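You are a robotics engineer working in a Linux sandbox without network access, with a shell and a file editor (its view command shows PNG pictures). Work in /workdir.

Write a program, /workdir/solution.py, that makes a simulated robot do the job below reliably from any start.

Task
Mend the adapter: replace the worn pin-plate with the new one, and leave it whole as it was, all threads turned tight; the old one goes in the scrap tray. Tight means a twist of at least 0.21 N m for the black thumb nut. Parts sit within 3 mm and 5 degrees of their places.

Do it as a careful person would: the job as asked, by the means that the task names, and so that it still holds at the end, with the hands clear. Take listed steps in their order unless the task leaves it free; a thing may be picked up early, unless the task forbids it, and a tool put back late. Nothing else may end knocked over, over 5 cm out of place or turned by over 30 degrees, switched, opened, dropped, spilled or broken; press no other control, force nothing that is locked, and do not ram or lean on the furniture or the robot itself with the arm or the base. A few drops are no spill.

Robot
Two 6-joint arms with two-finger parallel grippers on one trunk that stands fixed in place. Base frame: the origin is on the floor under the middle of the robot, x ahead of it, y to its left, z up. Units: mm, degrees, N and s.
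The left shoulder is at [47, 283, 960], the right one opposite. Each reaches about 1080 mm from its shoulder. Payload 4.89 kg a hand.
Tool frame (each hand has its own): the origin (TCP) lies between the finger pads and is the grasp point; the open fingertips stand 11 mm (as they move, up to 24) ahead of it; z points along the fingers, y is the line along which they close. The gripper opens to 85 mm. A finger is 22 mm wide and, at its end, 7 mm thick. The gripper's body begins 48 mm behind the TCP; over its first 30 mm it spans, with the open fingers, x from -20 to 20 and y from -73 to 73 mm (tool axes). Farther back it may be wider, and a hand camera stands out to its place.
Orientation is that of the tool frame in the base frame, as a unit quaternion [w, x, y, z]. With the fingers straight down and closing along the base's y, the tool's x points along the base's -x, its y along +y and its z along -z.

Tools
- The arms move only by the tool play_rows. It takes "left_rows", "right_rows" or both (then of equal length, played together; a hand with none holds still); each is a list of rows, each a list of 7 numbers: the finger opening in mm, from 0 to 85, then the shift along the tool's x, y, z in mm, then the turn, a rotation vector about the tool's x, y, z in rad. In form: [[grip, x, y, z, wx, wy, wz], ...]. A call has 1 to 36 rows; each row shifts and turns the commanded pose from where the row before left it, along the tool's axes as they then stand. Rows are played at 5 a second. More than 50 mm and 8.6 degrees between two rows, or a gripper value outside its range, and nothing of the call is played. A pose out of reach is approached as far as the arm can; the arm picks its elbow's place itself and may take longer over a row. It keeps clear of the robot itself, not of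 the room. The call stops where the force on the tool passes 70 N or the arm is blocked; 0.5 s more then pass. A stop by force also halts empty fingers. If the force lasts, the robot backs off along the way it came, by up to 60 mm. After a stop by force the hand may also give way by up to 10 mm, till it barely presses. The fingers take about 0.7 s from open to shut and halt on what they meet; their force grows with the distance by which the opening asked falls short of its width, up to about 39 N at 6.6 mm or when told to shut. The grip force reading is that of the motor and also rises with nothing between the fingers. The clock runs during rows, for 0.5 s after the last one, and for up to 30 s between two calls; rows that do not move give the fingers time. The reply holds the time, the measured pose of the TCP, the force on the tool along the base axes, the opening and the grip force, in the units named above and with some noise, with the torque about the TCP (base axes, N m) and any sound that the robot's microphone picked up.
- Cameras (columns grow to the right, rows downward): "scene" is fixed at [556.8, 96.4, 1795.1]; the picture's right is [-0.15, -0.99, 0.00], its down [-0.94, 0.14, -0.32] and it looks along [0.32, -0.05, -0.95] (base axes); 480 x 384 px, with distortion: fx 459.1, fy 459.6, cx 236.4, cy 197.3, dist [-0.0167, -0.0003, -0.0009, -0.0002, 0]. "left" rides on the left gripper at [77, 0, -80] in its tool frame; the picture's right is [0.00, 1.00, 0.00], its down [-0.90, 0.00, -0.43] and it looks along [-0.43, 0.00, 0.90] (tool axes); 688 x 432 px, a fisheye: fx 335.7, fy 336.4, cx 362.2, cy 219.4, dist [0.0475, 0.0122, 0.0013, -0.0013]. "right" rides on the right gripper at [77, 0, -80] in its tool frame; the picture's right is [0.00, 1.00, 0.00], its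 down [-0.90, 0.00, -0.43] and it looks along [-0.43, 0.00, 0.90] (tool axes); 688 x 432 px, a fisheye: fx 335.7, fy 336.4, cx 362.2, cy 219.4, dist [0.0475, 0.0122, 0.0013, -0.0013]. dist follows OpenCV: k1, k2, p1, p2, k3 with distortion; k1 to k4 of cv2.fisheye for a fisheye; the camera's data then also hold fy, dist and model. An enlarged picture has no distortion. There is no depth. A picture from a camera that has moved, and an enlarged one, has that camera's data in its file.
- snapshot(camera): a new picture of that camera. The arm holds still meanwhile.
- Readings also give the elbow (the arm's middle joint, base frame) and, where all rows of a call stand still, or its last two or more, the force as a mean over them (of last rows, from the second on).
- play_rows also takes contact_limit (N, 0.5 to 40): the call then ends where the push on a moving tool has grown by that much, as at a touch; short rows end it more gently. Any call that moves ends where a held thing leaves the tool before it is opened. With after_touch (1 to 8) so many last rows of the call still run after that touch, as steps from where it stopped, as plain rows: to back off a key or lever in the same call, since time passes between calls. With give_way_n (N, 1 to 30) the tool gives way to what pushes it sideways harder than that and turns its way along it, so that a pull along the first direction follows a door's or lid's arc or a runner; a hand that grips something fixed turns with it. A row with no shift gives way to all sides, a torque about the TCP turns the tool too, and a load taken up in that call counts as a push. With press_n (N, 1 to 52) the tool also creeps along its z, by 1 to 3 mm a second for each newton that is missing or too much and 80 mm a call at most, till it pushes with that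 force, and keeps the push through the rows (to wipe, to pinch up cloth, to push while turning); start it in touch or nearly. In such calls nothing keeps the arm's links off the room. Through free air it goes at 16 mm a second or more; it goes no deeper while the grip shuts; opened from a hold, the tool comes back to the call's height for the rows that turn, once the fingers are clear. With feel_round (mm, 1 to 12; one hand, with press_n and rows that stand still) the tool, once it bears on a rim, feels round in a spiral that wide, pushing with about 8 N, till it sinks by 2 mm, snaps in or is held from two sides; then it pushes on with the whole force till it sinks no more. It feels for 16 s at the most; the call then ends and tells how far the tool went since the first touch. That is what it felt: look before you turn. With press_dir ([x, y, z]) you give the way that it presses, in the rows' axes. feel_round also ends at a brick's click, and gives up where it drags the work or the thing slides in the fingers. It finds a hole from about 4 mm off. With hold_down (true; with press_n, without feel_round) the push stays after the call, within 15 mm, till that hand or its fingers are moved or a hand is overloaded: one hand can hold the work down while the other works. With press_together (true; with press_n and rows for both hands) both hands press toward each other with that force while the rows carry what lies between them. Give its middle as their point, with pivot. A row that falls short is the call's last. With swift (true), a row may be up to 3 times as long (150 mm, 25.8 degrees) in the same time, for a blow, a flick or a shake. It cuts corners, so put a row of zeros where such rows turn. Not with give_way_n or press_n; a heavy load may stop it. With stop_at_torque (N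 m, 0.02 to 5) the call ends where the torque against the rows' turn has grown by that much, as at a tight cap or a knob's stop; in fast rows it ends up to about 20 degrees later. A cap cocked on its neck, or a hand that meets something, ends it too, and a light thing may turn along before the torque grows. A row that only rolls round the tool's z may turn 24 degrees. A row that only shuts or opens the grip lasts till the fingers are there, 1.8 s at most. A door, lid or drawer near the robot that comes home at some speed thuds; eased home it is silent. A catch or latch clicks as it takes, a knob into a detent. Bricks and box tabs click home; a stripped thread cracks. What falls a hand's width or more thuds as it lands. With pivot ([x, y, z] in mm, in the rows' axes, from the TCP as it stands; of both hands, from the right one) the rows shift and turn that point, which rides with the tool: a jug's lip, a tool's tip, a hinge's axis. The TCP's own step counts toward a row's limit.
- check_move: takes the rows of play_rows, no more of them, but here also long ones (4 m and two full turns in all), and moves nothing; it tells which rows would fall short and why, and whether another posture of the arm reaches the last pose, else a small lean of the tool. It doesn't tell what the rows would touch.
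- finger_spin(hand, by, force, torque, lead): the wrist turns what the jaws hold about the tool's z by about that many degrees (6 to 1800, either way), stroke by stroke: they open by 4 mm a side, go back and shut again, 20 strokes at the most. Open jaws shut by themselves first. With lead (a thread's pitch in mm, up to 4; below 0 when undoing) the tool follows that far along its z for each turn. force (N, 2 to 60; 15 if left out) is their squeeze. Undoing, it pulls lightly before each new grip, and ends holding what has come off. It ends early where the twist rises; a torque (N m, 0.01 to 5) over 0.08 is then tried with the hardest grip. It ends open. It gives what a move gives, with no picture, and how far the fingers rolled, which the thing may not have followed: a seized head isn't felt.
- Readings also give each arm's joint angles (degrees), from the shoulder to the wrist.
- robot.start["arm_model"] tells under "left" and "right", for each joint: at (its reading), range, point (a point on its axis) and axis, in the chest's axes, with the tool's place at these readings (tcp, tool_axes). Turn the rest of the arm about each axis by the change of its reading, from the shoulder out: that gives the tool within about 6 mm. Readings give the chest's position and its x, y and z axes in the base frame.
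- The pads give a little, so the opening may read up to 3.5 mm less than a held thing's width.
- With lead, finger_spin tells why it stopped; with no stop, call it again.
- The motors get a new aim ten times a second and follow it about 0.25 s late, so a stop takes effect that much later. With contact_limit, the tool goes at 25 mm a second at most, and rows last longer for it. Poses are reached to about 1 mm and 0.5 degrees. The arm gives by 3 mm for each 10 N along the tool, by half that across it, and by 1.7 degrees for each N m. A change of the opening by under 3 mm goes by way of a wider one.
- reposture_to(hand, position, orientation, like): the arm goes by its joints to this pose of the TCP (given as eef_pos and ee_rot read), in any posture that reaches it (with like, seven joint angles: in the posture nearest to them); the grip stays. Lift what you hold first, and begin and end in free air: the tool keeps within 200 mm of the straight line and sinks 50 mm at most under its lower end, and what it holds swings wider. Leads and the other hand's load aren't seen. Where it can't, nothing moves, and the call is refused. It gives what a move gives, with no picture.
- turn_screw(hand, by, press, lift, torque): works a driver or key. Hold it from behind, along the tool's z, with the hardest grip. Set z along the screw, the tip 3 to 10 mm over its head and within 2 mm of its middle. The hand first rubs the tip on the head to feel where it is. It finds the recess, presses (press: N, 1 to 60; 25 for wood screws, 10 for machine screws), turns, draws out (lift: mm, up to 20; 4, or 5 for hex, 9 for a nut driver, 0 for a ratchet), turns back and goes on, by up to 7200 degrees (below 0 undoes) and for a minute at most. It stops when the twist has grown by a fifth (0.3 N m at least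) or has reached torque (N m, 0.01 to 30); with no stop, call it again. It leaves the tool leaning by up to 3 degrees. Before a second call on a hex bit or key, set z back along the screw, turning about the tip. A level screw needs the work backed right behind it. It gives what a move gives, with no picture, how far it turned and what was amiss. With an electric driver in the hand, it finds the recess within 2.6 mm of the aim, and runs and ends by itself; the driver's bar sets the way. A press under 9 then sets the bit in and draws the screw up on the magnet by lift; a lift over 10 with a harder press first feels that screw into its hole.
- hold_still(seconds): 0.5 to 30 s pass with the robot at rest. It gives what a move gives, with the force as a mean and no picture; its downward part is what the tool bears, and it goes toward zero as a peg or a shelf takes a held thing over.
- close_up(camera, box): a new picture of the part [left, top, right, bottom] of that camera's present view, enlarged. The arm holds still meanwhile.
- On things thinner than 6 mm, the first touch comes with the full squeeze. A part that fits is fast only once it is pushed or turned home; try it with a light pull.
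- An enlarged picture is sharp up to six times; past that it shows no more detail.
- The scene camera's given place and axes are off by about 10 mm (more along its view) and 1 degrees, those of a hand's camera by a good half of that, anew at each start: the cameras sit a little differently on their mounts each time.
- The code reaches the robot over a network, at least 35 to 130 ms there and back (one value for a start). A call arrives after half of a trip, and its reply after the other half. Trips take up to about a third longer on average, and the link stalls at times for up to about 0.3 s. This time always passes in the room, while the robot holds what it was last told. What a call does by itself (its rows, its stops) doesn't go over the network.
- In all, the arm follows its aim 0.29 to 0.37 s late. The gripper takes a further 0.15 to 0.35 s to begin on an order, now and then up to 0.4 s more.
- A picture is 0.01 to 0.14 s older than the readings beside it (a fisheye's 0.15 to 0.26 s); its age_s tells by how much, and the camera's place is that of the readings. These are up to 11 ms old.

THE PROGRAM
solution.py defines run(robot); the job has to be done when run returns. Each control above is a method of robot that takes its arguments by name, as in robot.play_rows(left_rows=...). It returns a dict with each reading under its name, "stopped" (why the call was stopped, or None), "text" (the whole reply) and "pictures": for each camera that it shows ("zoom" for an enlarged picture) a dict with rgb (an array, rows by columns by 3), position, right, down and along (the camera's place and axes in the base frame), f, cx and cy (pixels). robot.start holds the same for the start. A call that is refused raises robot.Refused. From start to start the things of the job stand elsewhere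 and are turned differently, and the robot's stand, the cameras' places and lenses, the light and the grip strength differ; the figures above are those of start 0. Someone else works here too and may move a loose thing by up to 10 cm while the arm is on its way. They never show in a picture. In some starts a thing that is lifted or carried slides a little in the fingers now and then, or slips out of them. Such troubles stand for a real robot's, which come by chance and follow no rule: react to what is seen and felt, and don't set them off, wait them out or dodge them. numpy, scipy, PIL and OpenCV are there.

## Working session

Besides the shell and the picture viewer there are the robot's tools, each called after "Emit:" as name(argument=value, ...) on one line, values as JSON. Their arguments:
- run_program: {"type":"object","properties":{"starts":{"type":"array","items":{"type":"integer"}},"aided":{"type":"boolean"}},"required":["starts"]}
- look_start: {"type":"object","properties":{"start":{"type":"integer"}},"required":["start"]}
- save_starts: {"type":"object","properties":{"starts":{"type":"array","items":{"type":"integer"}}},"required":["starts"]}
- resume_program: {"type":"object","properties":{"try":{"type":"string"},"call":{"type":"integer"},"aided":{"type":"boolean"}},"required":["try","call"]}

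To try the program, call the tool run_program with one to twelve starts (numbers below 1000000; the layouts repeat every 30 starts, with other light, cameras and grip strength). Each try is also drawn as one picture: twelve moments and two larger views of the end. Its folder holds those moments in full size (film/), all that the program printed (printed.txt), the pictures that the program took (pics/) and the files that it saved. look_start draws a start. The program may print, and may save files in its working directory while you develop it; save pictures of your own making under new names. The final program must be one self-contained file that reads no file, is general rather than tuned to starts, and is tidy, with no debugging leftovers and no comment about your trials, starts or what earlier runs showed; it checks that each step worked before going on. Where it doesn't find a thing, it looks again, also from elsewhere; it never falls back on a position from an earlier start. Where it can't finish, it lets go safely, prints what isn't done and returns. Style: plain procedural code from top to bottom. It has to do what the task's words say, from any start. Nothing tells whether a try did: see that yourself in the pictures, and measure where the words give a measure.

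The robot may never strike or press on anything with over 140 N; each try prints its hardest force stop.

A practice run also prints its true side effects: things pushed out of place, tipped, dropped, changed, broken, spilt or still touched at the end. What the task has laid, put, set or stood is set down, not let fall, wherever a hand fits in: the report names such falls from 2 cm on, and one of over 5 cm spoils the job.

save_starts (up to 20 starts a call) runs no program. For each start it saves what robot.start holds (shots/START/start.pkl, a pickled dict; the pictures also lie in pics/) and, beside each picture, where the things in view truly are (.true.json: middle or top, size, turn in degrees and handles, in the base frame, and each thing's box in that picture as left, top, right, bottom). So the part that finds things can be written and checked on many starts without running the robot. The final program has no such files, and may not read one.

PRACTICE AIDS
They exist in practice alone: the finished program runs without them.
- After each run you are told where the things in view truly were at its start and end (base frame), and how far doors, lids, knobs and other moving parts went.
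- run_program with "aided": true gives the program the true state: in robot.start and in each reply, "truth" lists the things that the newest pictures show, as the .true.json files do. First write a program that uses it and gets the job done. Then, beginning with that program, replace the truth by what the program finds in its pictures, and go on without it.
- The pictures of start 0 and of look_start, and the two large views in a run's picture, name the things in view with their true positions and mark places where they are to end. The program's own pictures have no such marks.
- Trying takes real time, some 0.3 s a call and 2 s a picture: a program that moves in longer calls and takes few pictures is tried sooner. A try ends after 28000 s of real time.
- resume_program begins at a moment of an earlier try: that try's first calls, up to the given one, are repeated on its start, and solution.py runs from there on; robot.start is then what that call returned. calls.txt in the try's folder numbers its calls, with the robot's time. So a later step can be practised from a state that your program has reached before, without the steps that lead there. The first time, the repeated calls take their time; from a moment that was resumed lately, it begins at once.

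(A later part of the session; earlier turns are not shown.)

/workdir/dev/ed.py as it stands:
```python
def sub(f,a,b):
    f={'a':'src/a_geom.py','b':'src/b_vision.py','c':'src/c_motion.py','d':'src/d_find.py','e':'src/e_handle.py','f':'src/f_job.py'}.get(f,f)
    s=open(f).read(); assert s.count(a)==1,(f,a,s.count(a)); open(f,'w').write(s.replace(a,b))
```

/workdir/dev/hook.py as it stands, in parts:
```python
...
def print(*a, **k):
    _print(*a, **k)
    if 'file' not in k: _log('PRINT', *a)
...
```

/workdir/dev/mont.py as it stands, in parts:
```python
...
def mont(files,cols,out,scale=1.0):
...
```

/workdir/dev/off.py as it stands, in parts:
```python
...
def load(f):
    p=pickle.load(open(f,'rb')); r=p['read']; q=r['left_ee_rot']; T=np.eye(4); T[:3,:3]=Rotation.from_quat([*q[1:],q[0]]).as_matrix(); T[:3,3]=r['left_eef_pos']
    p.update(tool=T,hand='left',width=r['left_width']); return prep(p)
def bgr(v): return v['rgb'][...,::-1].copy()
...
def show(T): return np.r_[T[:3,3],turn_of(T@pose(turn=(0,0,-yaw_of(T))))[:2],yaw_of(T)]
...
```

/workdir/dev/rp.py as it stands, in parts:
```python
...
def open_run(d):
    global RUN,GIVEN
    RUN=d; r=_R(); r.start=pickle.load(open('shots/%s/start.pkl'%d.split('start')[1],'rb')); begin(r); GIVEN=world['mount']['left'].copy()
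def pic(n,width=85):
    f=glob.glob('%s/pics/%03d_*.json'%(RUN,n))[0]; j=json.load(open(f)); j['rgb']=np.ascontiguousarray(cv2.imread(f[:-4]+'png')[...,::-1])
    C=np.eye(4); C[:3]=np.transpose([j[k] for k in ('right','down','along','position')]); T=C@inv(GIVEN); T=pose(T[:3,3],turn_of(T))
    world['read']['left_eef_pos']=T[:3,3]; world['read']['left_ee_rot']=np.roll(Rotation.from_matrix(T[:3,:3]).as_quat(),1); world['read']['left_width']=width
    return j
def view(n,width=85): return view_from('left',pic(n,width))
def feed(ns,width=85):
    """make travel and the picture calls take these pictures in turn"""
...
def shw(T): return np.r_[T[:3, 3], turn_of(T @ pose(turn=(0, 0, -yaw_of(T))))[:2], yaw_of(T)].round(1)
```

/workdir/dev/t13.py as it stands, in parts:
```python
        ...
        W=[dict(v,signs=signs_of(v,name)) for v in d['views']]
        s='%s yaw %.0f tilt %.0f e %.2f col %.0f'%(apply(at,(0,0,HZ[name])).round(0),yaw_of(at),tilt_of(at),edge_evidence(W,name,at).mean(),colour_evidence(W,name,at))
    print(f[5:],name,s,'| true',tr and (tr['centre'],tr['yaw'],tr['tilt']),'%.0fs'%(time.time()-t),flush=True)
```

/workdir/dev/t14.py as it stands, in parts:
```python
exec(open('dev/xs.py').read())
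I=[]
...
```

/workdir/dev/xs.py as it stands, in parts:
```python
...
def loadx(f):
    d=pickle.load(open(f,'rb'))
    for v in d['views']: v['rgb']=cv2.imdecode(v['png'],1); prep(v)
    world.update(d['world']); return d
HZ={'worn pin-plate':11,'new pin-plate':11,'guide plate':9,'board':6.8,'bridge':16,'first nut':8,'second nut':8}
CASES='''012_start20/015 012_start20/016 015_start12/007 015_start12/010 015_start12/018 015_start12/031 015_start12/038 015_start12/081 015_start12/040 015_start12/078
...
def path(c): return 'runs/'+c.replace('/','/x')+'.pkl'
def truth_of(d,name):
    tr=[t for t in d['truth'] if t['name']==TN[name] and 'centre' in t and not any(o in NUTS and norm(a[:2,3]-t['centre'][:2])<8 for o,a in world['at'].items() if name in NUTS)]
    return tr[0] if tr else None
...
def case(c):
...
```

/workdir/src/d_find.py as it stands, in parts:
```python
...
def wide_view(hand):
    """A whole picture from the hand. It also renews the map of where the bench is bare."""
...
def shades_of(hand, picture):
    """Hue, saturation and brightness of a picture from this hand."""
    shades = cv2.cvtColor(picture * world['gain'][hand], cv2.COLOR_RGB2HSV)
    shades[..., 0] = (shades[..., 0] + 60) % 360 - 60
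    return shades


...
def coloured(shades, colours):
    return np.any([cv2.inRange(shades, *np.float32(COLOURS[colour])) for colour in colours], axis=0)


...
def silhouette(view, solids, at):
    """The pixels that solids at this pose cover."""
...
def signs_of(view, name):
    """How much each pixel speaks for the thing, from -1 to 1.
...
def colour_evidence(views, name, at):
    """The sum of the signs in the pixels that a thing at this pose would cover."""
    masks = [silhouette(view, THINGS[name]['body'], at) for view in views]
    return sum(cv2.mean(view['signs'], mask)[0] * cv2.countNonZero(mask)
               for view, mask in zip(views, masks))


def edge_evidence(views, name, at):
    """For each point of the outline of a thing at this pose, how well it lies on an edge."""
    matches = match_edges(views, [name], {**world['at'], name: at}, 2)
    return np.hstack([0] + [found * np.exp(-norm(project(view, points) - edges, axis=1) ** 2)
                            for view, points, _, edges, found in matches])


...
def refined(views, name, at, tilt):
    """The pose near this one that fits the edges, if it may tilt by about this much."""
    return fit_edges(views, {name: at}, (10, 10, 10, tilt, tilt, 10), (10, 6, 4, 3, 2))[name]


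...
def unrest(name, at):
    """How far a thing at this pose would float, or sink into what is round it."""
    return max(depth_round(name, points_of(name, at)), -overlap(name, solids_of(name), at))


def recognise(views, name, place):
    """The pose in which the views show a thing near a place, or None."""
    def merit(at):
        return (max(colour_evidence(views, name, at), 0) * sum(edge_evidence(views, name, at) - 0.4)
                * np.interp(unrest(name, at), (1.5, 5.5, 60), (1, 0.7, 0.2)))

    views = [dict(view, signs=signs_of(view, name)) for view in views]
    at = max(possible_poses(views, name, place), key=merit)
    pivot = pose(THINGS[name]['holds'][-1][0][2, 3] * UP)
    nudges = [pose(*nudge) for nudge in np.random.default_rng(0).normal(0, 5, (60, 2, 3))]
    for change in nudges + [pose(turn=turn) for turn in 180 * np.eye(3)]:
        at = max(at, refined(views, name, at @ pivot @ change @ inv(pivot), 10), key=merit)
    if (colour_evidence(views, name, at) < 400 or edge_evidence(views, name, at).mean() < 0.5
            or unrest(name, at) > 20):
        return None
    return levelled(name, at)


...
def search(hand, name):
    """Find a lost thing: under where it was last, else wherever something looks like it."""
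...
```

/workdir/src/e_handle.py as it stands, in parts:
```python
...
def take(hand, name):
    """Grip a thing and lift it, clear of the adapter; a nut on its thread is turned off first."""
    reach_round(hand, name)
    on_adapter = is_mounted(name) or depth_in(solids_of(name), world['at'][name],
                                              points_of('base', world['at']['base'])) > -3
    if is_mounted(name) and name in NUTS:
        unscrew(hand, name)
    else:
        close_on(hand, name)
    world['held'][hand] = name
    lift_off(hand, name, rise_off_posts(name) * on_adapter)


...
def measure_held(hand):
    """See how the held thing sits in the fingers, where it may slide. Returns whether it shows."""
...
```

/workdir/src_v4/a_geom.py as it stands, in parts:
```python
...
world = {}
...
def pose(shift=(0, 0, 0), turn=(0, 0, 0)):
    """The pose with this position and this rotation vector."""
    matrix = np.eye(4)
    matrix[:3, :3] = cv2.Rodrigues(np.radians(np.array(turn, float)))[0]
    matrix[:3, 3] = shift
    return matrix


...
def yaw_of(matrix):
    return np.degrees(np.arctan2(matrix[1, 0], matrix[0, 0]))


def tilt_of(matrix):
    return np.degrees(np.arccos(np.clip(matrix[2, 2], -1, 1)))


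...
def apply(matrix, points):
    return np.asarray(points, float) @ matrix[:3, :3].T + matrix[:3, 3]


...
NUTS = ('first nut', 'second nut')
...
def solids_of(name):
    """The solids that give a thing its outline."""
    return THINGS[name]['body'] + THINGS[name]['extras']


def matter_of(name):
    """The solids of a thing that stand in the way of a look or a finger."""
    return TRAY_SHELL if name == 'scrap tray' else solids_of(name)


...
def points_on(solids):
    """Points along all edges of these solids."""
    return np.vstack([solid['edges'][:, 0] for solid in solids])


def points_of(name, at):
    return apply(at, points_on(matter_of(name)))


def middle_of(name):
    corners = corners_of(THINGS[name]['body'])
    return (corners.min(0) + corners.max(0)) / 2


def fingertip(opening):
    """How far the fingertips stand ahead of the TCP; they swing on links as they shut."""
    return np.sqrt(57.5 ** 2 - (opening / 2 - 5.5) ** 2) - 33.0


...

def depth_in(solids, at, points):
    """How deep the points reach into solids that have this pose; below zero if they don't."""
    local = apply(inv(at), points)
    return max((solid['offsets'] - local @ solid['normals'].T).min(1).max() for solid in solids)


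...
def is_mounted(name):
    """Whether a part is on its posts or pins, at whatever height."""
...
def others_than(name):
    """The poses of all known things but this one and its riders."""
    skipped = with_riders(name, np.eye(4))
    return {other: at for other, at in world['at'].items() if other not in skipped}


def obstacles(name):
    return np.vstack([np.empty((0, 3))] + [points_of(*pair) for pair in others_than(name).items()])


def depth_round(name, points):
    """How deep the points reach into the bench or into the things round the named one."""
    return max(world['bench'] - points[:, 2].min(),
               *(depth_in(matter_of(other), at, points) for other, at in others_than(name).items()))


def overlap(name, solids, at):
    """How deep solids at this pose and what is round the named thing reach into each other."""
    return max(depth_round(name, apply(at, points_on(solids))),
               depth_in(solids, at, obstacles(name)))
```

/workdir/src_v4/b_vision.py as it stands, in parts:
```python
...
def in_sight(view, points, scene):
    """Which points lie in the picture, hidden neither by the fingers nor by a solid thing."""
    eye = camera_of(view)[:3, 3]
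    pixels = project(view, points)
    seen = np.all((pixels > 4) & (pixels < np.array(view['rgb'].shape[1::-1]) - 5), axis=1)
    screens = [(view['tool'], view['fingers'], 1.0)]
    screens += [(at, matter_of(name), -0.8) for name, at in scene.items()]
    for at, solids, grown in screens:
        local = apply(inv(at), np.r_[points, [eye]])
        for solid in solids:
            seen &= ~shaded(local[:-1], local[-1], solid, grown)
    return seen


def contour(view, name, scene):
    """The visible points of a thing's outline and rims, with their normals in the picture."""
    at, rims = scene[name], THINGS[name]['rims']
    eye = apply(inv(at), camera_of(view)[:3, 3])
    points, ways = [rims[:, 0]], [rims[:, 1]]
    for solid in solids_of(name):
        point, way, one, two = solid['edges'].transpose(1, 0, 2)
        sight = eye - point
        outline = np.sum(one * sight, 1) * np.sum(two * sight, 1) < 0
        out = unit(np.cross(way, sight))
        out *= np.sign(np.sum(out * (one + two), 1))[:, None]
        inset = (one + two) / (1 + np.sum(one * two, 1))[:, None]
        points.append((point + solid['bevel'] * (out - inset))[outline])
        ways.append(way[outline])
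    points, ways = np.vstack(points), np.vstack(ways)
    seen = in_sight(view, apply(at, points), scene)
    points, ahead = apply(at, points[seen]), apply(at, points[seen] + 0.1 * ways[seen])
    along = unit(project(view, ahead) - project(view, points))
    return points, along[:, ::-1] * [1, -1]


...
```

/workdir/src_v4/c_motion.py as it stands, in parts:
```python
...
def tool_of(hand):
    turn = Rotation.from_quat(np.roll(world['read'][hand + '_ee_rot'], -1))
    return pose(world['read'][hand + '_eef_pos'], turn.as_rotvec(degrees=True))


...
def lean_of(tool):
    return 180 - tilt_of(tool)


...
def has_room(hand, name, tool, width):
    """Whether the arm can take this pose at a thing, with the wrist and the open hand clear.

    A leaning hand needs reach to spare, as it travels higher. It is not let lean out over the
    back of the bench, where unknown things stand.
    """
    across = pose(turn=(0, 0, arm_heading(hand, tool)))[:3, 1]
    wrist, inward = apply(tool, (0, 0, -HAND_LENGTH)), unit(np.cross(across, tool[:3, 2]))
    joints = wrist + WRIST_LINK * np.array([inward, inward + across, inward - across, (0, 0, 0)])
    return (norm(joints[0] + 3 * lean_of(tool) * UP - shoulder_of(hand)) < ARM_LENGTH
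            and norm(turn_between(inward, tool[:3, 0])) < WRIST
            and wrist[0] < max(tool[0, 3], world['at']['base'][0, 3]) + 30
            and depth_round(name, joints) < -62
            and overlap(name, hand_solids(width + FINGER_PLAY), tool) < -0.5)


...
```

View /tmp/m1.png

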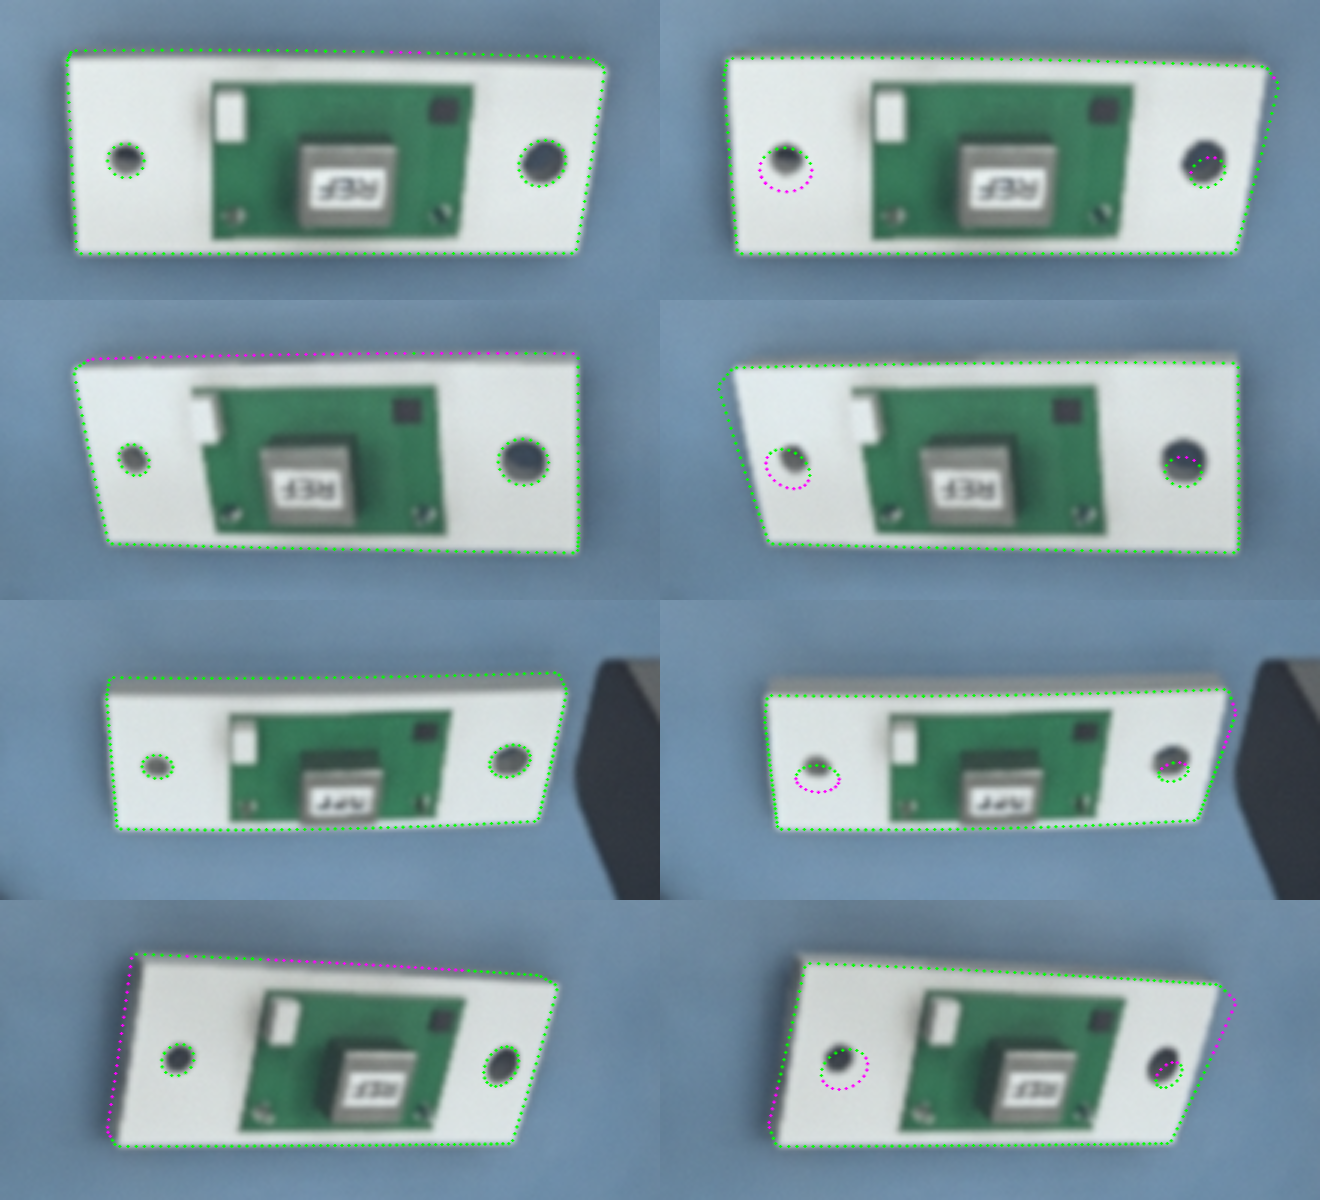

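```bash
cd /workdir && cat > dev/u3.py <<'E'
exec(open('dev/rp.py').read())
open_run('runs/020_start34'); world.update(pickle.load(open('/tmp/w34.pkl','rb'))); b=world['bench']
world['at']['guide plate']=pose((706.6,440.3,b),(0,0,90)); 
ims=[]
def m(x): return np.dstack([np.uint8(x)*255]*3)[150:500,50:250]
ims.append(m(world['bare']))
for z,w in ((379,380),(382,383),(385,386)):
    pic(z,21); T=tool_of('left'); print(shw(T),lean_of(T))
    world['at']['board']=T@pose((0,0,fingertip(22)-3),(180,0,0))@pose((0,2,-7.6)); world['held']['left']='board'; world['width']['left']=22
    feed([z,w],21); print(measure_held('left'),shw(world['at']['board']))
    v=wide_view('left'); ims.append(m(world['bare']))
    s=silhouette(v,v['fingers'],v['tool']); im=bgr(v); im[s>0]//=2; im[~coloured(shades_of('left',v['smooth']),['bench']),2]=200; cv2.imwrite('/tmp/v%d.png'%w,im)
mont(ims,4,'/tmp/m2.png',1.7); mont(['/tmp/v380.png','/tmp/v383.png'],2,'/tmp/m3.png'); mont(['/tmp/m2.png','/tmp/m3.png'],1,'/tmp/m1.png')
E
python dev/u3.py
```

```text
[ 708.2  205.6  812.    -0.7 -179.9   89.8] 0.23242566997544145
True [705.  206.3 781.7   0.2   0.1  90.3]
[812.9 463.4 812.   -0.5 179.8  90.1] 0.3648292796122803
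True [809.9 464.  781.6   0.   -0.2  90.7]
[908.2 457.7 811.2  -0.5 179.8  90.2] 0.3705679068340828
True [905.1 458.2 780.7   0.1  -0.2  90.6]
```

View /tmp/m1.png

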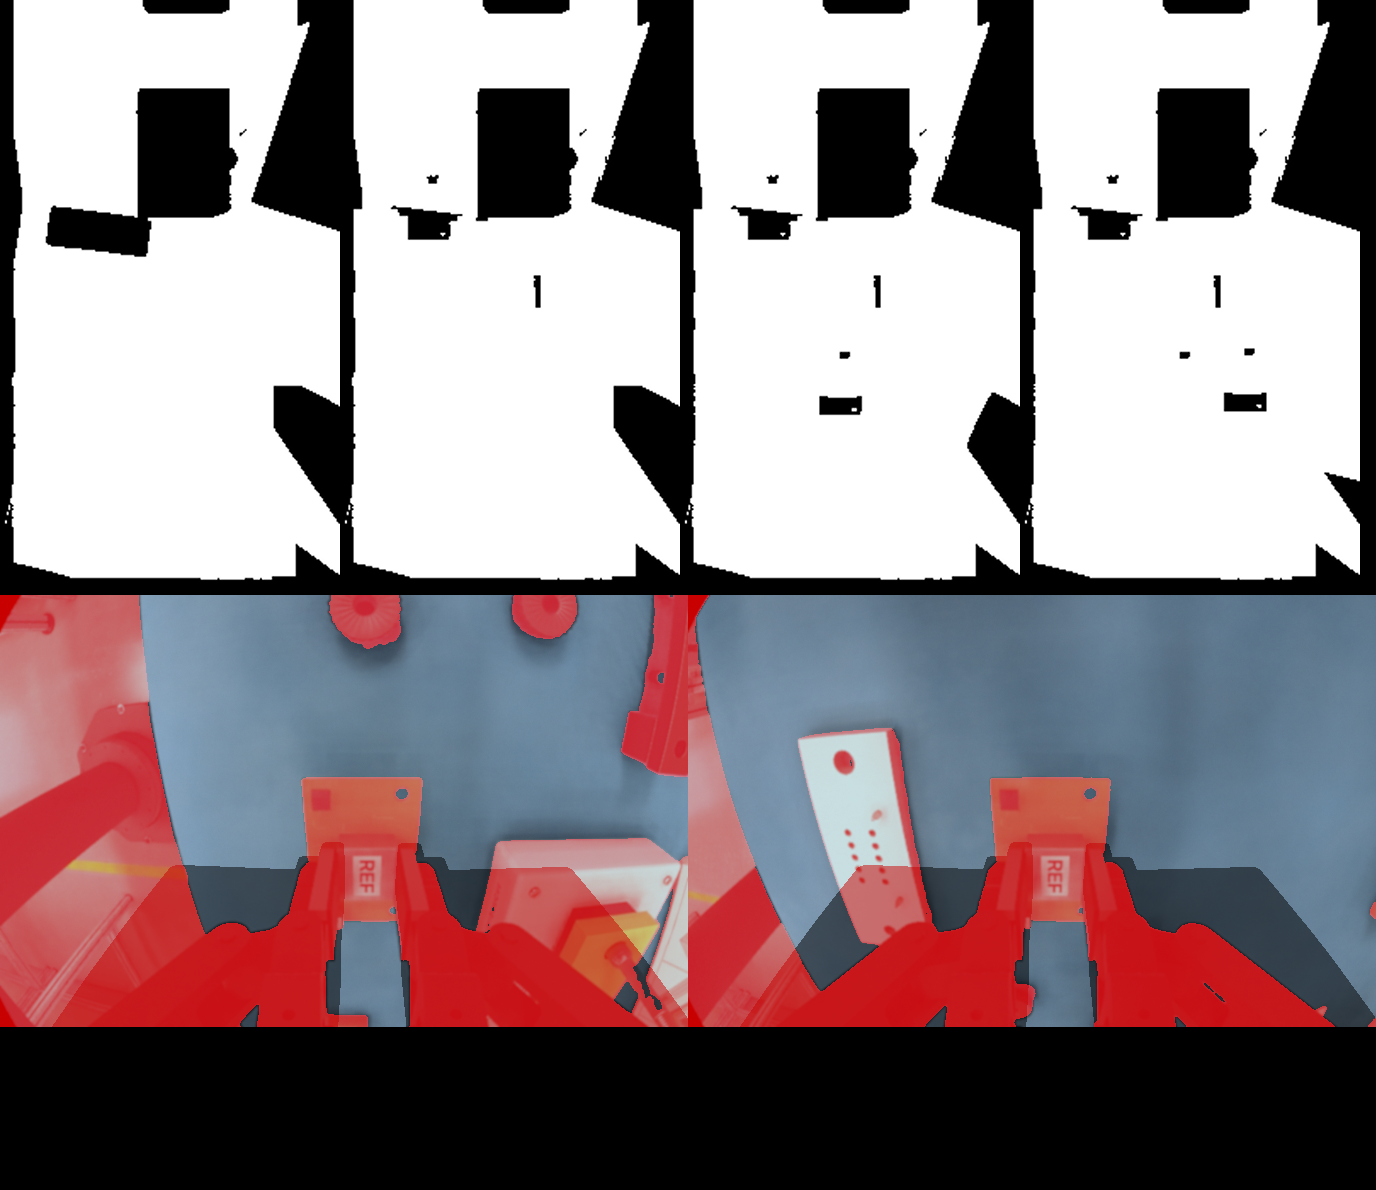

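```bash
cd /workdir && cat > dev/u4.py <<'E'
# collect recogniser cases of start 34 as x-files
exec(open('dev/rp.py').read())
import os
open_run('runs/020_start34'); world.update(pickle.load(open('/tmp/w34.pkl','rb')))
def pack(view):
    v={k:x for k,x in view.items() if k not in ('smooth','fingers','rgb')}; v['png']=cv2.imencode('.png',view['rgb'])[1]; v['width']=85; return v
def save(i,ns,name,truth):
    V=[view(n) for n in ns]
    pickle.dump(dict(views=[pack(v) for v in V],name=name,place=V[0]['tool'][:2,3]+(30,0),world={k:v for k,v in world.items() if k not in('robot','read','lens','bare')},truth=truth),open('dev/x34/x%03d.pkl'%i,'wb'))
os.makedirs('dev/x34',exist_ok=True)
G=dict(name='white guide plate',centre=[706,442,749],yaw=-89,tilt=0); B=dict(name='green reference board',centre=[706,442,757],yaw=-89,tilt=0)
save(1,(257,260,263,266),'guide plate',[G])
save(4,(436,439,442,445),'guide plate',[G])
world['at']['guide plate']=pose((706.6,440.3,world['bench']),(0,0,90.2))
save(2,(270,273,276,279),'board',[B])
save(3,(420,423,426,429),'board',[dict(B,centre=[825,268,747],yaw=-98)])
E
python dev/u4.py
cat > dev/bench.py <<'E'
"""bench.py part tag [regex] : recogniser on all recorded cases"""
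exec(open('dev/xs.py').read())
import re
if os.environ.get('PATCH'): exec(open(os.environ['PATCH']).read())
def cases():
    for f in sorted(glob.glob('dev/x34/x*.pkl')): yield f,(lambda f=f:loadx(f))
    for c in CASES: yield path(c),(lambda c=c:case(c))
    if not os.path.exists('dev/more.pkl'):
        out=[];seen=set()
        for f in sorted(glob.glob('runs/01[6-9]*/x*.pkl')+glob.glob('runs/02*/x*.pkl')):
            d=loadx(f); tr=d['truth'] and truth_of(d,d['name'])
            if not tr or norm(np.subtract(tr['centre'][:2],d['place']))>150 or tr['centre'][2]<730: continue
            k=(f.split('/')[1],d['name'],tuple(np.round(np.array(tr['centre'])/4)))
            if k not in seen and sum(s[:2]==k[:2] for s in seen)<3: seen.add(k); out.append(f)
        pickle.dump(out,open('dev/more.pkl','wb'))
    for f in pickle.load(open('dev/more.pkl','rb')): yield f,(lambda f=f:loadx(f))
L=list(cases())
i=0
for f,ld in L:
    d=ld(); name=d['name']; tr=truth_of(d,name)
    if len(sys.argv)>3 and not re.search(sys.argv[3],name+' '+f): continue
    i+=1
    if i%2!=int(sys.argv[1]): continue
    t=time.time(); at=recognise(d['views'],name,d['place']); t=time.time()-t
    if not tr: s='notruth'
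    elif at is None: s='BAD None'
    else:
        dc=norm(apply(at,(0,0,HZ[name]))-tr['centre']); dt=tilt_of(at)-tr['tilt']; dy=(yaw_of(at)-tr['yaw'])%360-180
        if name=='bridge': dy=(dy+90)%180-90
        if name in NUTS or tr['tilt']>60: dy=0
        s='%s d %4.1f dt %4.0f dy %4.0f (tilt %3.0f) e %.2f'%('ok ' if dc<3 and abs(dt)<6 and abs(dy)<8 else 'BAD',dc,dt,dy,tr['tilt'],edge_evidence(d['views'],name,at).mean())
    print('%-28s %-15s'%(f[5:-4],name),s,'%.0fs'%t,flush=True)
E
cat > dev/bench.sh <<'E'
export OMP_NUM_THREADS=1 OPENBLAS_NUM_THREADS=1
python dev/bench.py 0 $1 $2 > /tmp/b_$1_0 2>&1 & python dev/bench.py 1 $1 $2 > /tmp/b_$1_1 2>&1; wait; cat /tmp/b_$1_0 /tmp/b_$1_1 | sort > dev/b_$1.txt; grep -c ' ok ' dev/b_$1.txt; grep -v ' ok ' dev/b_$1.txt
E
python dev/bench.py 0 x NOTHING; time bash dev/bench.sh base
```

```text
6
                               ~~~~~~~^^^^^^
                               ~~~~~~~^^^^^^
                      ~~~~~~~~~^^^^^^^^^^^^^^^^^^^^^^^^^^^^
                      ~~~~~~~~~^^^^^^^^^^^^^^^^^^^^^^^^^^^^
           ~~~~~~~~~~~^^^^^^^^^
           ~~~~~~~~~~~^^^^^^^^^
    at = max(possible_poses(views, name, place), key=merit)
    at = max(possible_poses(views, name, place), key=merit)
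    return world['at'][carrier] @ pose(np.subtract(THINGS[name]['seat'], THINGS[carrier]['seat']))
    return world['at'][carrier] @ pose(np.subtract(THINGS[name]['seat'], THINGS[carrier]['seat']))
    t=time.time(); at=recognise(d['views'],name,d['place']); t=time.time()-t
    t=time.time(); at=recognise(d['views'],name,d['place']); t=time.time()-t
    yield refined(views, name, seat_of(name) @ pose(height * UP), 5 * (height > 0))
    yield refined(views, name, seat_of(name) @ pose(height * UP), 5 * (height > 0))
  File "/workdir/dev/bench.py", line 24, in <module>
  File "/workdir/dev/bench.py", line 24, in <module>
  File "src/a_geom.py", line 276, in seat_of
  File "src/a_geom.py", line 276, in seat_of
  File "src/d_find.py", line 273, in possible_poses
  File "src/d_find.py", line 273, in possible_poses
  File "src/d_find.py", line 306, in recognise
  File "src/d_find.py", line 306, in recognise
34/x001                      guide plate     BAD d  5.7 dt   11 dy  179 (tilt   0) e 0.70 11s
34/x004                      guide plate     BAD d  6.3 dt   11 dy  179 (tilt   0) e 0.71 11s
KeyError: 'guide plate'
KeyError: 'guide plate'
Traceback (most recent call last):
Traceback (most recent call last):
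real	1m2.514s
user	1m24.622s
sys	0m0.293s
```

```bash
cd /workdir && python - <<'E'
s=open('dev/bench.py').read()
s=s.replace("    i+=1\n","""    if name=='board' and 'guide plate' not in world['at']:
        g=LAB.get(f[5:-4].replace('/x','/'),{}).get('guide plate')
        if g is None: continue
        world['at']['guide plate']=g
    i+=1
""")
open('dev/bench.py','w').write(s)
E
time bash dev/bench.sh base
```

```text
Still running in the background as job /tmp/bash_jobs.1000/07edf0dd06df (pid 7060).
```

```bash
cd /workdir && cat dev/b_base.txt
```

```text
012_start20/x015             guide plate     ok  d  1.5 dt    0 dy    0 (tilt   0) e 0.75 11s
012_start20/x016             board           ok  d  0.9 dt    0 dy    0 (tilt   0) e 0.68 10s
015_start12/x007             first nut       ok  d  0.5 dt    0 dy    0 (tilt   0) e 0.78 9s
015_start12/x010             first nut       ok  d  0.5 dt    0 dy    0 (tilt   0) e 0.80 9s
015_start12/x018             first nut       ok  d  1.0 dt    0 dy    0 (tilt   0) e 0.76 9s
015_start12/x031             bridge          ok  d  1.0 dt    0 dy    0 (tilt   0) e 0.77 13s
015_start12/x038             guide plate     ok  d  1.2 dt    1 dy    0 (tilt   9) e 0.79 11s
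015_start12/x040             board           ok  d  0.3 dt    0 dy   -0 (tilt   9) e 0.79 11s
015_start12/x078             board           ok  d  0.6 dt    0 dy   -0 (tilt   0) e 0.78 11s
015_start12/x081             guide plate     ok  d  1.2 dt    0 dy    0 (tilt   9) e 0.85 11s
015_start13/x010             second nut      ok  d  1.1 dt    0 dy    0 (tilt   0) e 0.76 9s
015_start13/x014             second nut      ok  d  1.4 dt    0 dy    0 (tilt   0) e 0.77 9s
015_start13/x041             bridge          ok  d  0.8 dt    0 dy   -0 (tilt   0) e 0.73 14s
015_start13/x042             bridge          ok  d  1.0 dt    0 dy   -0 (tilt   0) e 0.68 15s
015_start13/x063             worn pin-plate  ok  d  0.8 dt    0 dy    1 (tilt   0) e 0.71 12s
015_start15/x007             first nut       ok  d  1.1 dt    0 dy    0 (tilt 133) e 0.77 9s
015_start15/x026             bridge          ok  d  0.6 dt    0 dy    0 (tilt   0) e 0.75 14s
015_start19/x013             bridge          ok  d  1.0 dt    0 dy    0 (tilt   0) e 0.72 15s
015_start19/x015             bridge          ok  d  1.4 dt    0 dy    0 (tilt   0) e 0.73 15s
015_start19/x029             new pin-plate   ok  d  1.5 dt   -0 dy    0 (tilt  18) e 0.76 12s
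015_start19/x043             bridge          ok  d  1.0 dt    0 dy    0 (tilt 180) e 0.70 15s
015_start19/x045             bridge          ok  d  0.9 dt   -0 dy    0 (tilt 180) e 0.68 15s
015_start21/x016             guide plate     ok  d  0.8 dt   -0 dy    0 (tilt  17) e 0.87 11s
015_start21/x018             board           ok  d  0.8 dt   -0 dy    0 (tilt  17) e 0.76 11s
015_start21/x327             board           ok  d  1.1 dt   -0 dy    0 (tilt  19) e 0.77 10s
015_start22/x016             guide plate     ok  d  1.6 dt    0 dy    1 (tilt   0) e 0.72 11s
015_start22/x018             board           ok  d  0.7 dt    0 dy    0 (tilt   0) e 0.57 11s
015_start23/x019             worn pin-plate  ok  d  1.0 dt    0 dy   -0 (tilt   0) e 0.80 11s
015_start23/x033             bridge          ok  d  1.0 dt   -0 dy   -0 (tilt  12) e 0.75 13s
015_start23/x053             worn pin-plate  ok  d  1.2 dt    0 dy   -1 (tilt   0) e 0.73 11s
015_start6/x010              second nut      ok  d  1.4 dt   -0 dy    0 (tilt 180) e 0.67 9s
015_start6/x016              second nut      ok  d  0.6 dt    0 dy    0 (tilt  90) e 0.70 9s
015_start6/x025              guide plate     ok  d  0.7 dt    0 dy    0 (tilt   0) e 0.70 11s
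015_start6/x027              board           ok  d  1.3 dt    0 dy    0 (tilt   0) e 0.65 10s
015_start7/x019              worn pin-plate  ok  d  0.7 dt    0 dy    0 (tilt   0) e 0.82 11s
015_start7/x043              first nut       ok  d  0.9 dt    0 dy    0 (tilt 180) e 0.75 9s
015_start7/x055              first nut       ok  d  0.9 dt   -0 dy    0 (tilt 180) e 0.72 9s
015_start7/x091              first nut       notruth 9s
015_start8/x007              first nut       ok  d  1.0 dt    0 dy    0 (tilt   0) e 0.77 8s
015_start8/x010              first nut       ok  d  1.0 dt    0 dy    0 (tilt   0) e 0.77 8s
015_start8/x020              first nut       ok  d  0.7 dt    0 dy    0 (tilt   0) e 0.78 9s
015_start8/x032              guide plate     ok  d  1.2 dt    0 dy    1 (tilt   0) e 0.70 10s
015_start8/x034              board           ok  d  0.6 dt    0 dy    0 (tilt   0) e 0.70 10s
016_start12/x009             second nut      ok  d  0.8 dt    0 dy    0 (tilt   0) e 0.78 8s
016_start12/x015             guide plate     ok  d  1.0 dt    0 dy    0 (tilt   0) e 0.76 10s
016_start12/x016             board           ok  d  1.0 dt    0 dy    0 (tilt   0) e 0.72 10s
016_start12/x024             new pin-plate   ok  d  0.3 dt    0 dy    0 (tilt   0) e 0.76 11s
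016_start12/x031             guide plate     ok  d  1.5 dt    0 dy    1 (tilt   0) e 0.70 10s
016_start12/x032             board           ok  d  0.8 dt    0 dy    1 (tilt   0) e 0.77 11s
016_start15/x019             worn pin-plate  ok  d  0.6 dt    0 dy    0 (tilt   0) e 0.88 11s
016_start15/x036             second nut      ok  d  0.8 dt    0 dy    0 (tilt   0) e 0.83 9s
016_start15/x050             worn pin-plate  ok  d  0.8 dt    1 dy   -0 (tilt  43) e 0.87 11s
016_start19/x009             second nut      ok  d  1.2 dt    0 dy    0 (tilt   0) e 0.64 9s
016_start21/x009             second nut      ok  d  1.9 dt    0 dy    0 (tilt   0) e 0.63 9s
016_start21/x012             bridge          ok  d  2.3 dt    0 dy   -1 (tilt   0) e 0.61 14s
016_start21/x015             bridge          ok  d  0.8 dt    0 dy    0 (tilt  90) e 0.65 14s
016_start21/x041             second nut      ok  d  0.9 dt    0 dy    0 (tilt  90) e 0.62 9s
016_start22/x012             bridge          ok  d  0.9 dt    0 dy    0 (tilt   0) e 0.72 14s
016_start22/x021             new pin-plate   ok  d  1.3 dt    0 dy    0 (tilt   0) e 0.72 11s
016_start22/x041             bridge          ok  d  0.6 dt    0 dy    0 (tilt   0) e 0.71 14s
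016_start6/x012              bridge          ok  d  0.3 dt    0 dy    1 (tilt   0) e 0.68 15s
016_start6/x021              new pin-plate   ok  d  1.5 dt    0 dy    0 (tilt   0) e 0.70 12s
016_start6/x031              guide plate     ok  d  0.7 dt   -0 dy   -0 (tilt  18) e 0.71 11s
016_start6/x032              board           ok  d  0.7 dt   -0 dy   -1 (tilt  18) e 0.74 11s
016_start7/x012              bridge          ok  d  1.3 dt    0 dy   -0 (tilt   0) e 0.73 14s
016_start7/x030              bridge          ok  d  0.9 dt    0 dy   -0 (tilt   0) e 0.70 14s
016_start7/x032              second nut      ok  d  1.3 dt    0 dy    0 (tilt   0) e 0.70 9s
016_start8/x009              second nut      ok  d  1.2 dt   -0 dy    0 (tilt 180) e 0.73 9s
017_start15/x004             worn pin-plate  ok  d  1.1 dt    2 dy    0 (tilt  45) e 0.81 11s
017_start15/x006             worn pin-plate  ok  d  1.4 dt    1 dy    0 (tilt  40) e 0.86 11s
017_start15/x008             worn pin-plate  ok  d  1.5 dt    0 dy   -0 (tilt   0) e 0.87 11s
018_start10/x015             guide plate     BAD d  9.7 dt  -94 dy    0 (tilt 137) e 0.73 11s
018_start10/x016             board           BAD None 9s
018_start14/x008             first nut       ok  d  1.0 dt    0 dy    0 (tilt 180) e 0.68 9s
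018_start14/x019             bridge          ok  d  0.5 dt    0 dy    0 (tilt  90) e 0.73 14s
018_start14/x037             guide plate     ok  d  1.6 dt    0 dy    0 (tilt   0) e 0.75 10s
018_start14/x038             board           ok  d  0.8 dt    0 dy   -0 (tilt   0) e 0.67 9s
018_start19/x018             worn pin-plate  ok  d  1.1 dt    0 dy   -1 (tilt   0) e 0.80 11s
018_start24/x015             guide plate     ok  d  1.1 dt    0 dy    1 (tilt   0) e 0.69 10s
018_start24/x016             board           ok  d  0.6 dt    0 dy    0 (tilt   0) e 0.65 10s
018_start24/x029             guide plate     ok  d  0.4 dt   -0 dy   -0 (tilt  17) e 0.83 11s
018_start24/x030             board           ok  d  1.0 dt    0 dy   -0 (tilt  17) e 0.69 10s
018_start24/x038             bridge          ok  d  0.4 dt    0 dy    0 (tilt   0) e 0.63 15s
018_start24/x044             second nut      ok  d  0.7 dt   -0 dy    0 (tilt 180) e 0.61 9s
018_start26/x015             guide plate     BAD d  9.1 dt -158 dy    0 (tilt 169) e 0.85 11s
018_start26/x016             board           BAD None 11s
018_start28/x009             second nut      ok  d  0.9 dt    0 dy    0 (tilt   0) e 0.82 9s
018_start28/x025             guide plate     ok  d  0.5 dt   -0 dy    0 (tilt  35) e 0.88 11s
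018_start28/x026             board           ok  d  0.6 dt   -0 dy   -1 (tilt  35) e 0.75 10s
018_start29/x015             guide plate     ok  d  1.4 dt    0 dy    0 (tilt   0) e 0.86 11s
018_start29/x016             board           ok  d  1.2 dt    0 dy    0 (tilt   0) e 0.79 10s
018_start29/x022             worn pin-plate  ok  d  1.9 dt   -1 dy   -0 (tilt   5) e 0.87 11s
018_start29/x038             bridge          ok  d  1.7 dt    0 dy    0 (tilt   0) e 0.75 14s
018_start29/x040             bridge          ok  d  1.4 dt    0 dy   -0 (tilt   0) e 0.78 14s
018_start29/x047             second nut      ok  d  1.7 dt    0 dy    0 (tilt   0) e 0.84 9s
018_start8/x006              first nut       ok  d  1.3 dt    0 dy    0 (tilt  90) e 0.76 9s
018_start8/x022              worn pin-plate  ok  d  1.2 dt    0 dy   -0 (tilt   0) e 0.80 12s
018_start8/x029              guide plate     BAD d  0.9 dt   -0 dy  180 (tilt   7) e 0.67 11s
018_start8/x030              board           BAD d  9.7 dt  163 dy  179 (tilt   7) e 0.73 10s
018_start8/x032              board           ok  d  0.9 dt    0 dy   -0 (tilt   7) e 0.77 10s
019_start19/x003             worn pin-plate  BAD d 10.3 dt -176 dy    0 (tilt 176) e 0.61 11s
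019_start19/x006             worn pin-plate  BAD d 10.3 dt -180 dy    0 (tilt 180) e 0.79 11s
019_start19/x035             worn pin-plate  BAD d 10.0 dt -180 dy    0 (tilt 180) e 0.78 11s
34/x001                      guide plate     BAD d  5.7 dt   11 dy  179 (tilt   0) e 0.70 12s
34/x002                      board           ok  d  1.5 dt    0 dy   -1 (tilt   0) e 0.68 11s
34/x003                      board           ok  d  1.8 dt    0 dy    0 (tilt   0) e 0.76 11s
34/x004                      guide plate     BAD d  6.3 dt   11 dy  179 (tilt   0) e 0.71 11s
```

```bash
cd /workdir && grep -n "depth_in\|depth_round" src/*.py && python - <<'E'
exec(open('dev/ed.py').read())
sub('a','''def depth_in(solids, at, points):
    """How deep the points reach into solids that have this pose; below zero if they don't."""
    local = apply(inv(at), points)
    return max((solid['offsets'] - local @ solid['normals'].T).min(1).max() for solid in solids)
''','''def depths_in(solids, at, points):
    """How deep each point lies in solids that have this pose; below zero if it is outside."""
    local = apply(inv(at), points)
    return np.max([(solid['offsets'] - local @ solid['normals'].T).min(1) for solid in solids], 0)
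''')
sub('a','''def depth_round(name, points):
    """How deep the points reach into the bench or into the things round the named one."""
    return max(world['bench'] - points[:, 2].min(),
               *(depth_in(matter_of(other), at, points) for other, at in others_than(name).items()))
''','''def depths_round(name, points):
    """How deep each point lies in the bench or in the things round the named one."""
    depths = [depths_in(matter_of(other), at, points) for other, at in others_than(name).items()]
    return np.max([world['bench'] - points[:, 2]] + depths, 0)
''')
sub('a','''    return max(depth_round(name, apply(at, points_on(solids))),
               depth_in(solids, at, obstacles(name)))''','''    return max(depths_round(name, apply(at, points_on(solids))).max(),
               depths_in(solids, at, obstacles(name)).max())''')
sub('c',"depth_round(name, joints) < -62","depths_round(name, joints).max() < -62")
sub('e','''    on_adapter = is_mounted(name) or depth_in(solids_of(name), world['at'][name],
                                              points_of('base', world['at']['base'])) > -3
''','''    depths = depths_in(solids_of(name), world['at'][name], points_of('base', world['at']['base']))
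    on_adapter = is_mounted(name) or depths.max() > -3
''')
sub('d','''    """How far a thing at this pose would float, or sink into what is round it."""
    return max(depth_round(name, points_of(name, at)), -overlap(name, solids_of(name), at))
''','''    """How far a thing at this pose would sink in, float, or hang over the points that bear it."""
    points, near = points_of(name, at), obstacles(name)
    sunk = depths_round(name, points)
    depths = np.r_[sunk, depths_in(solids_of(name), at, near)]
    bearing = np.float32(np.r_[points, near][depths > min(depths.max(), 0) - 3, :2])
    overhang = -cv2.pointPolygonTest(cv2.convexHull(bearing), apply(at, middle_of(name))[:2], True)
    return max(sunk.max(), -depths.max(), min(overhang, 15))
''')
sub('b',"(at, matter_of(name), -0.8)","(at, matter_of(name), -0.7)")
sub('b','''    """The visible points of a thing's outline and rims, with their normals in the picture."""
''','''    """The visible points of a thing's outline and rims, with their normals in the picture.

    If the view asks for it, the edges between two visible faces count as well.
    """
''')
sub('b','''        outline = np.sum(one * sight, 1) * np.sum(two * sight, 1) < 0
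''','''        faces = np.sum([np.sum(one * sight, 1) > 0, np.sum(two * sight, 1) > 0], 0)
        shown = faces > 0 if view.get('all edges') else faces == 1
''')
sub('b','''(out - inset))[outline])
        ways.append(way[outline])''','''(out - inset))[shown])
        ways.append(way[shown])''')
sub('d','''    views = [dict(view, signs=signs_of(view, name)) for view in views]
''','''    views = [{**view, 'signs': signs_of(view, name), 'all edges': 'plate' in name} for view in views]
''')
E
time bash dev/bench.sh crease plate; cat dev/b_crease.txt
```

```text
src/a_geom.py:251:def depth_in(solids, at, points):
src/a_geom.py:323:def depth_round(name, points):
src/a_geom.py:326:               *(depth_in(matter_of(other), at, points) for other, at in others_than(name).items()))
src/a_geom.py:331:    return max(depth_round(name, apply(at, points_on(solids))),
src/a_geom.py:332:               depth_in(solids, at, obstacles(name)))
src/c_motion.py:89:            and depth_round(name, joints) < -62
src/d_find.py:296:    return max(depth_round(name, points_of(name, at)), -overlap(name, solids_of(name), at))
src/e_handle.py:141:    on_adapter = is_mounted(name) or depth_in(solids_of(name), world['at'][name],
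34
018_start10/x015             guide plate     BAD d  9.6 dt  -95 dy    0 (tilt 137) e 0.73 11s
018_start26/x015             guide plate     BAD d  9.0 dt -158 dy    0 (tilt 169) e 0.84 11s
019_start19/x003             worn pin-plate  BAD d 10.2 dt -176 dy    0 (tilt 176) e 0.61 12s
019_start19/x006             worn pin-plate  BAD d 10.2 dt -180 dy    0 (tilt 180) e 0.80 12s
019_start19/x035             worn pin-plate  BAD d 10.1 dt -180 dy    0 (tilt 180) e 0.78 12s
012_start20/x015             guide plate     ok  d  1.5 dt    0 dy    0 (tilt   0) e 0.75 11s
015_start12/x038             guide plate     ok  d  1.2 dt    0 dy    0 (tilt   9) e 0.79 11s
015_start12/x081             guide plate     ok  d  1.3 dt    0 dy    0 (tilt   9) e 0.84 11s
015_start13/x063             worn pin-plate  ok  d  0.7 dt    0 dy    1 (tilt   0) e 0.71 12s
015_start19/x029             new pin-plate   ok  d  1.6 dt   -0 dy    0 (tilt  18) e 0.76 12s
015_start21/x016             guide plate     ok  d  0.8 dt   -0 dy    0 (tilt  17) e 0.86 11s
015_start22/x016             guide plate     ok  d  2.2 dt    0 dy    0 (tilt   0) e 0.71 12s
015_start23/x019             worn pin-plate  ok  d  0.6 dt    0 dy   -0 (tilt   0) e 0.78 12s
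015_start23/x053             worn pin-plate  ok  d  1.2 dt    0 dy   -1 (tilt   0) e 0.73 12s
015_start6/x025              guide plate     ok  d  0.8 dt    0 dy    0 (tilt   0) e 0.69 11s
015_start7/x019              worn pin-plate  ok  d  0.8 dt    0 dy    0 (tilt   0) e 0.82 12s
015_start8/x032              guide plate     ok  d  0.9 dt    0 dy    0 (tilt   0) e 0.71 11s
016_start12/x015             guide plate     ok  d  0.9 dt    0 dy    0 (tilt   0) e 0.76 11s
016_start12/x024             new pin-plate   ok  d  0.6 dt    0 dy    0 (tilt   0) e 0.76 12s
016_start12/x031             guide plate     ok  d  1.4 dt    0 dy    1 (tilt   0) e 0.62 12s
016_start15/x019             worn pin-plate  ok  d  0.6 dt    0 dy    0 (tilt   0) e 0.88 12s
016_start15/x050             worn pin-plate  ok  d  0.9 dt    1 dy   -0 (tilt  43) e 0.86 12s
016_start22/x021             new pin-plate   ok  d  1.4 dt    0 dy    0 (tilt   0) e 0.72 12s
016_start6/x021              new pin-plate   ok  d  1.4 dt    0 dy    0 (tilt   0) e 0.69 12s
016_start6/x031              guide plate     ok  d  0.7 dt   -0 dy   -0 (tilt  18) e 0.70 11s
017_start15/x004             worn pin-plate  ok  d  1.3 dt    1 dy    0 (tilt  45) e 0.80 12s
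017_start15/x006             worn pin-plate  ok  d  1.5 dt    1 dy   -0 (tilt  40) e 0.86 12s
017_start15/x008             worn pin-plate  ok  d  1.6 dt    0 dy   -0 (tilt   0) e 0.87 12s
018_start10/x015             guide plate     BAD d  9.6 dt  -95 dy    0 (tilt 137) e 0.73 11s
018_start14/x037             guide plate     ok  d  1.4 dt    0 dy    0 (tilt   0) e 0.73 11s
018_start19/x018             worn pin-plate  ok  d  1.1 dt    0 dy   -1 (tilt   0) e 0.80 12s
018_start24/x015             guide plate     ok  d  0.8 dt    0 dy    0 (tilt   0) e 0.68 11s
018_start24/x029             guide plate     ok  d  0.7 dt   -0 dy   -0 (tilt  17) e 0.82 11s
018_start26/x015             guide plate     BAD d  9.0 dt -158 dy    0 (tilt 169) e 0.84 11s
018_start28/x025             guide plate     ok  d  0.4 dt   -0 dy    0 (tilt  35) e 0.87 11s
018_start29/x015             guide plate     ok  d  1.3 dt    0 dy    0 (tilt   0) e 0.84 11s
018_start29/x022             worn pin-plate  ok  d  1.9 dt   -1 dy   -0 (tilt   5) e 0.86 12s
018_start8/x022              worn pin-plate  ok  d  1.3 dt    0 dy   -0 (tilt   0) e 0.81 12s
018_start8/x029              guide plate     ok  d  1.0 dt    0 dy   -0 (tilt   7) e 0.76 11s
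019_start19/x003             worn pin-plate  BAD d 10.2 dt -176 dy    0 (tilt 176) e 0.61 12s
019_start19/x006             worn pin-plate  BAD d 10.2 dt -180 dy    0 (tilt 180) e 0.80 12s
019_start19/x035             worn pin-plate  BAD d 10.1 dt -180 dy    0 (tilt 180) e 0.78 12s
34/x001                      guide plate     ok  d  2.1 dt    0 dy   -1 (tilt   0) e 0.61 12s
34/x004                      guide plate     ok  d  2.1 dt    0 dy   -0 (tilt   0) e 0.62 12s
real	3m55.541s
user	7m37.275s
sys	0m0.425s
```

```bash
cd /workdir && cat > /tmp/p1.py <<'E'
_c=contour
def contour(view,name,scene): return _c({**view,'all edges':False},name,scene)
E
PATCH=/tmp/p1.py bash dev/bench.sh stab guide; cat dev/b_stab.txt | tail -5
cat > dev/u5.py <<'E'
exec(open('dev/xs.py').read())
for f in ('dev/x34/x001.pkl','dev/x34/x004.pkl'):
    d=loadx(f); n=d['name']
    for ae in (False,True):
        V=[{**v,'signs':signs_of(v,n),'all edges':ae} for v in d['views']]
        for g,t in ((pose((706,441,world['bench']),(0,0,91)),0),(pose((706,441,world['bench']),(0,0,91)),10),(pose((705.4,440.5,745.5),(-0.4,11,0))@pose(turn=(0,0,-90)),10),(pose((705.4,440.5,745.5),(-0.4,11,0))@pose(turn=(0,0,90)),10),(pose((706,441,world['bench']),(0,0,-89)),0)):
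            a=refined(V,n,g,t); print(ae,show(a),'edge %.0f'%sum(edge_evidence(V,n,a)-.4),'col %.0f'%colour_evidence(V,n,a),'unrest %.1f'%unrest(n,a))
E
python dev/u5.py
```

```text
17
018_start10/x015             guide plate     BAD d  9.6 dt  -95 dy    0 (tilt 137) e 0.73 10s
018_start26/x015             guide plate     BAD d  9.2 dt -158 dy    0 (tilt 169) e 0.85 10s
018_start8/x029              guide plate     BAD d  0.9 dt    0 dy  180 (tilt   7) e 0.67 10s
018_start28/x025             guide plate     ok  d  0.5 dt   -0 dy    0 (tilt  35) e 0.88 10s
018_start29/x015             guide plate     ok  d  1.4 dt    0 dy    0 (tilt   0) e 0.86 10s
018_start8/x029              guide plate     BAD d  0.9 dt    0 dy  180 (tilt   7) e 0.67 10s
34/x001                      guide plate     ok  d  2.1 dt    0 dy   -1 (tilt   0) e 0.61 11s
34/x004                      guide plate     ok  d  2.1 dt    0 dy   -0 (tilt   0) e 0.63 10s
False [706.15 440.33 741.31   0.     0.    90.2 ] edge 169 col 34897 unrest 0.7
False [705.4  440.51 745.47  -0.55  10.92  89.95] edge 229 col 33688 unrest 10.0
False [705.34 440.52 745.58  -0.43  11.   -90.  ] edge 231 col 33685 unrest 10.0
False [705.33 440.53 745.62  -0.47  11.    89.99] edge 227 col 33687 unrest 10.0
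False [706.15 440.33 741.31   0.     0.   -89.8 ] edge 137 col 34896 unrest 0.7
True [705.96 440.37 741.4    0.     0.    90.18] edge 314 col 34879 unrest 0.8
True [706.07 440.37 741.39  -0.06  -0.49  90.15] edge 323 col 34866 unrest 0.5
True [705.42 440.52 745.42  -0.51  11.02 -90.04] edge 173 col 33685 unrest 8.7
True [707.18 440.29 741.2   -0.72   8.54  89.91] edge 124 col 34067 unrest 4.3
True [705.96 440.37 741.39   0.     0.   -89.82] edge 283 col 34879 unrest 0.8
False [705.82 440.47 741.43   0.     0.    90.69] edge 183 col 35327 unrest 0.8
False [704.83 440.82 746.37  -0.8   11.37  90.21] edge 234 col 33810 unrest 14.7
False [704.78 440.82 746.46  -0.8   11.45 -89.79] edge 240 col 33806 unrest 14.7
False [704.77 440.82 746.48  -0.82  11.46  90.2 ] edge 234 col 33806 unrest 14.7
False [705.81 440.46 741.44   0.     0.   -89.31] edge 149 col 35325 unrest 0.8
True [705.76 440.5  741.52   0.     0.    90.61] edge 332 col 35348 unrest 0.9
True [705.77 440.5  741.51  -0.11  -0.11  90.55] edge 331 col 35347 unrest 0.7
True [705.75 440.5  741.55  -0.11  -0.05 -89.45] edge 299 col 35307 unrest 0.8
True [705.75 440.5  741.55  -0.12  -0.04  90.54] edge 330 col 35312 unrest 0.8
True [705.75 440.49 741.53   0.     0.   -89.39] edge 299 col 35348 unrest 0.9
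```

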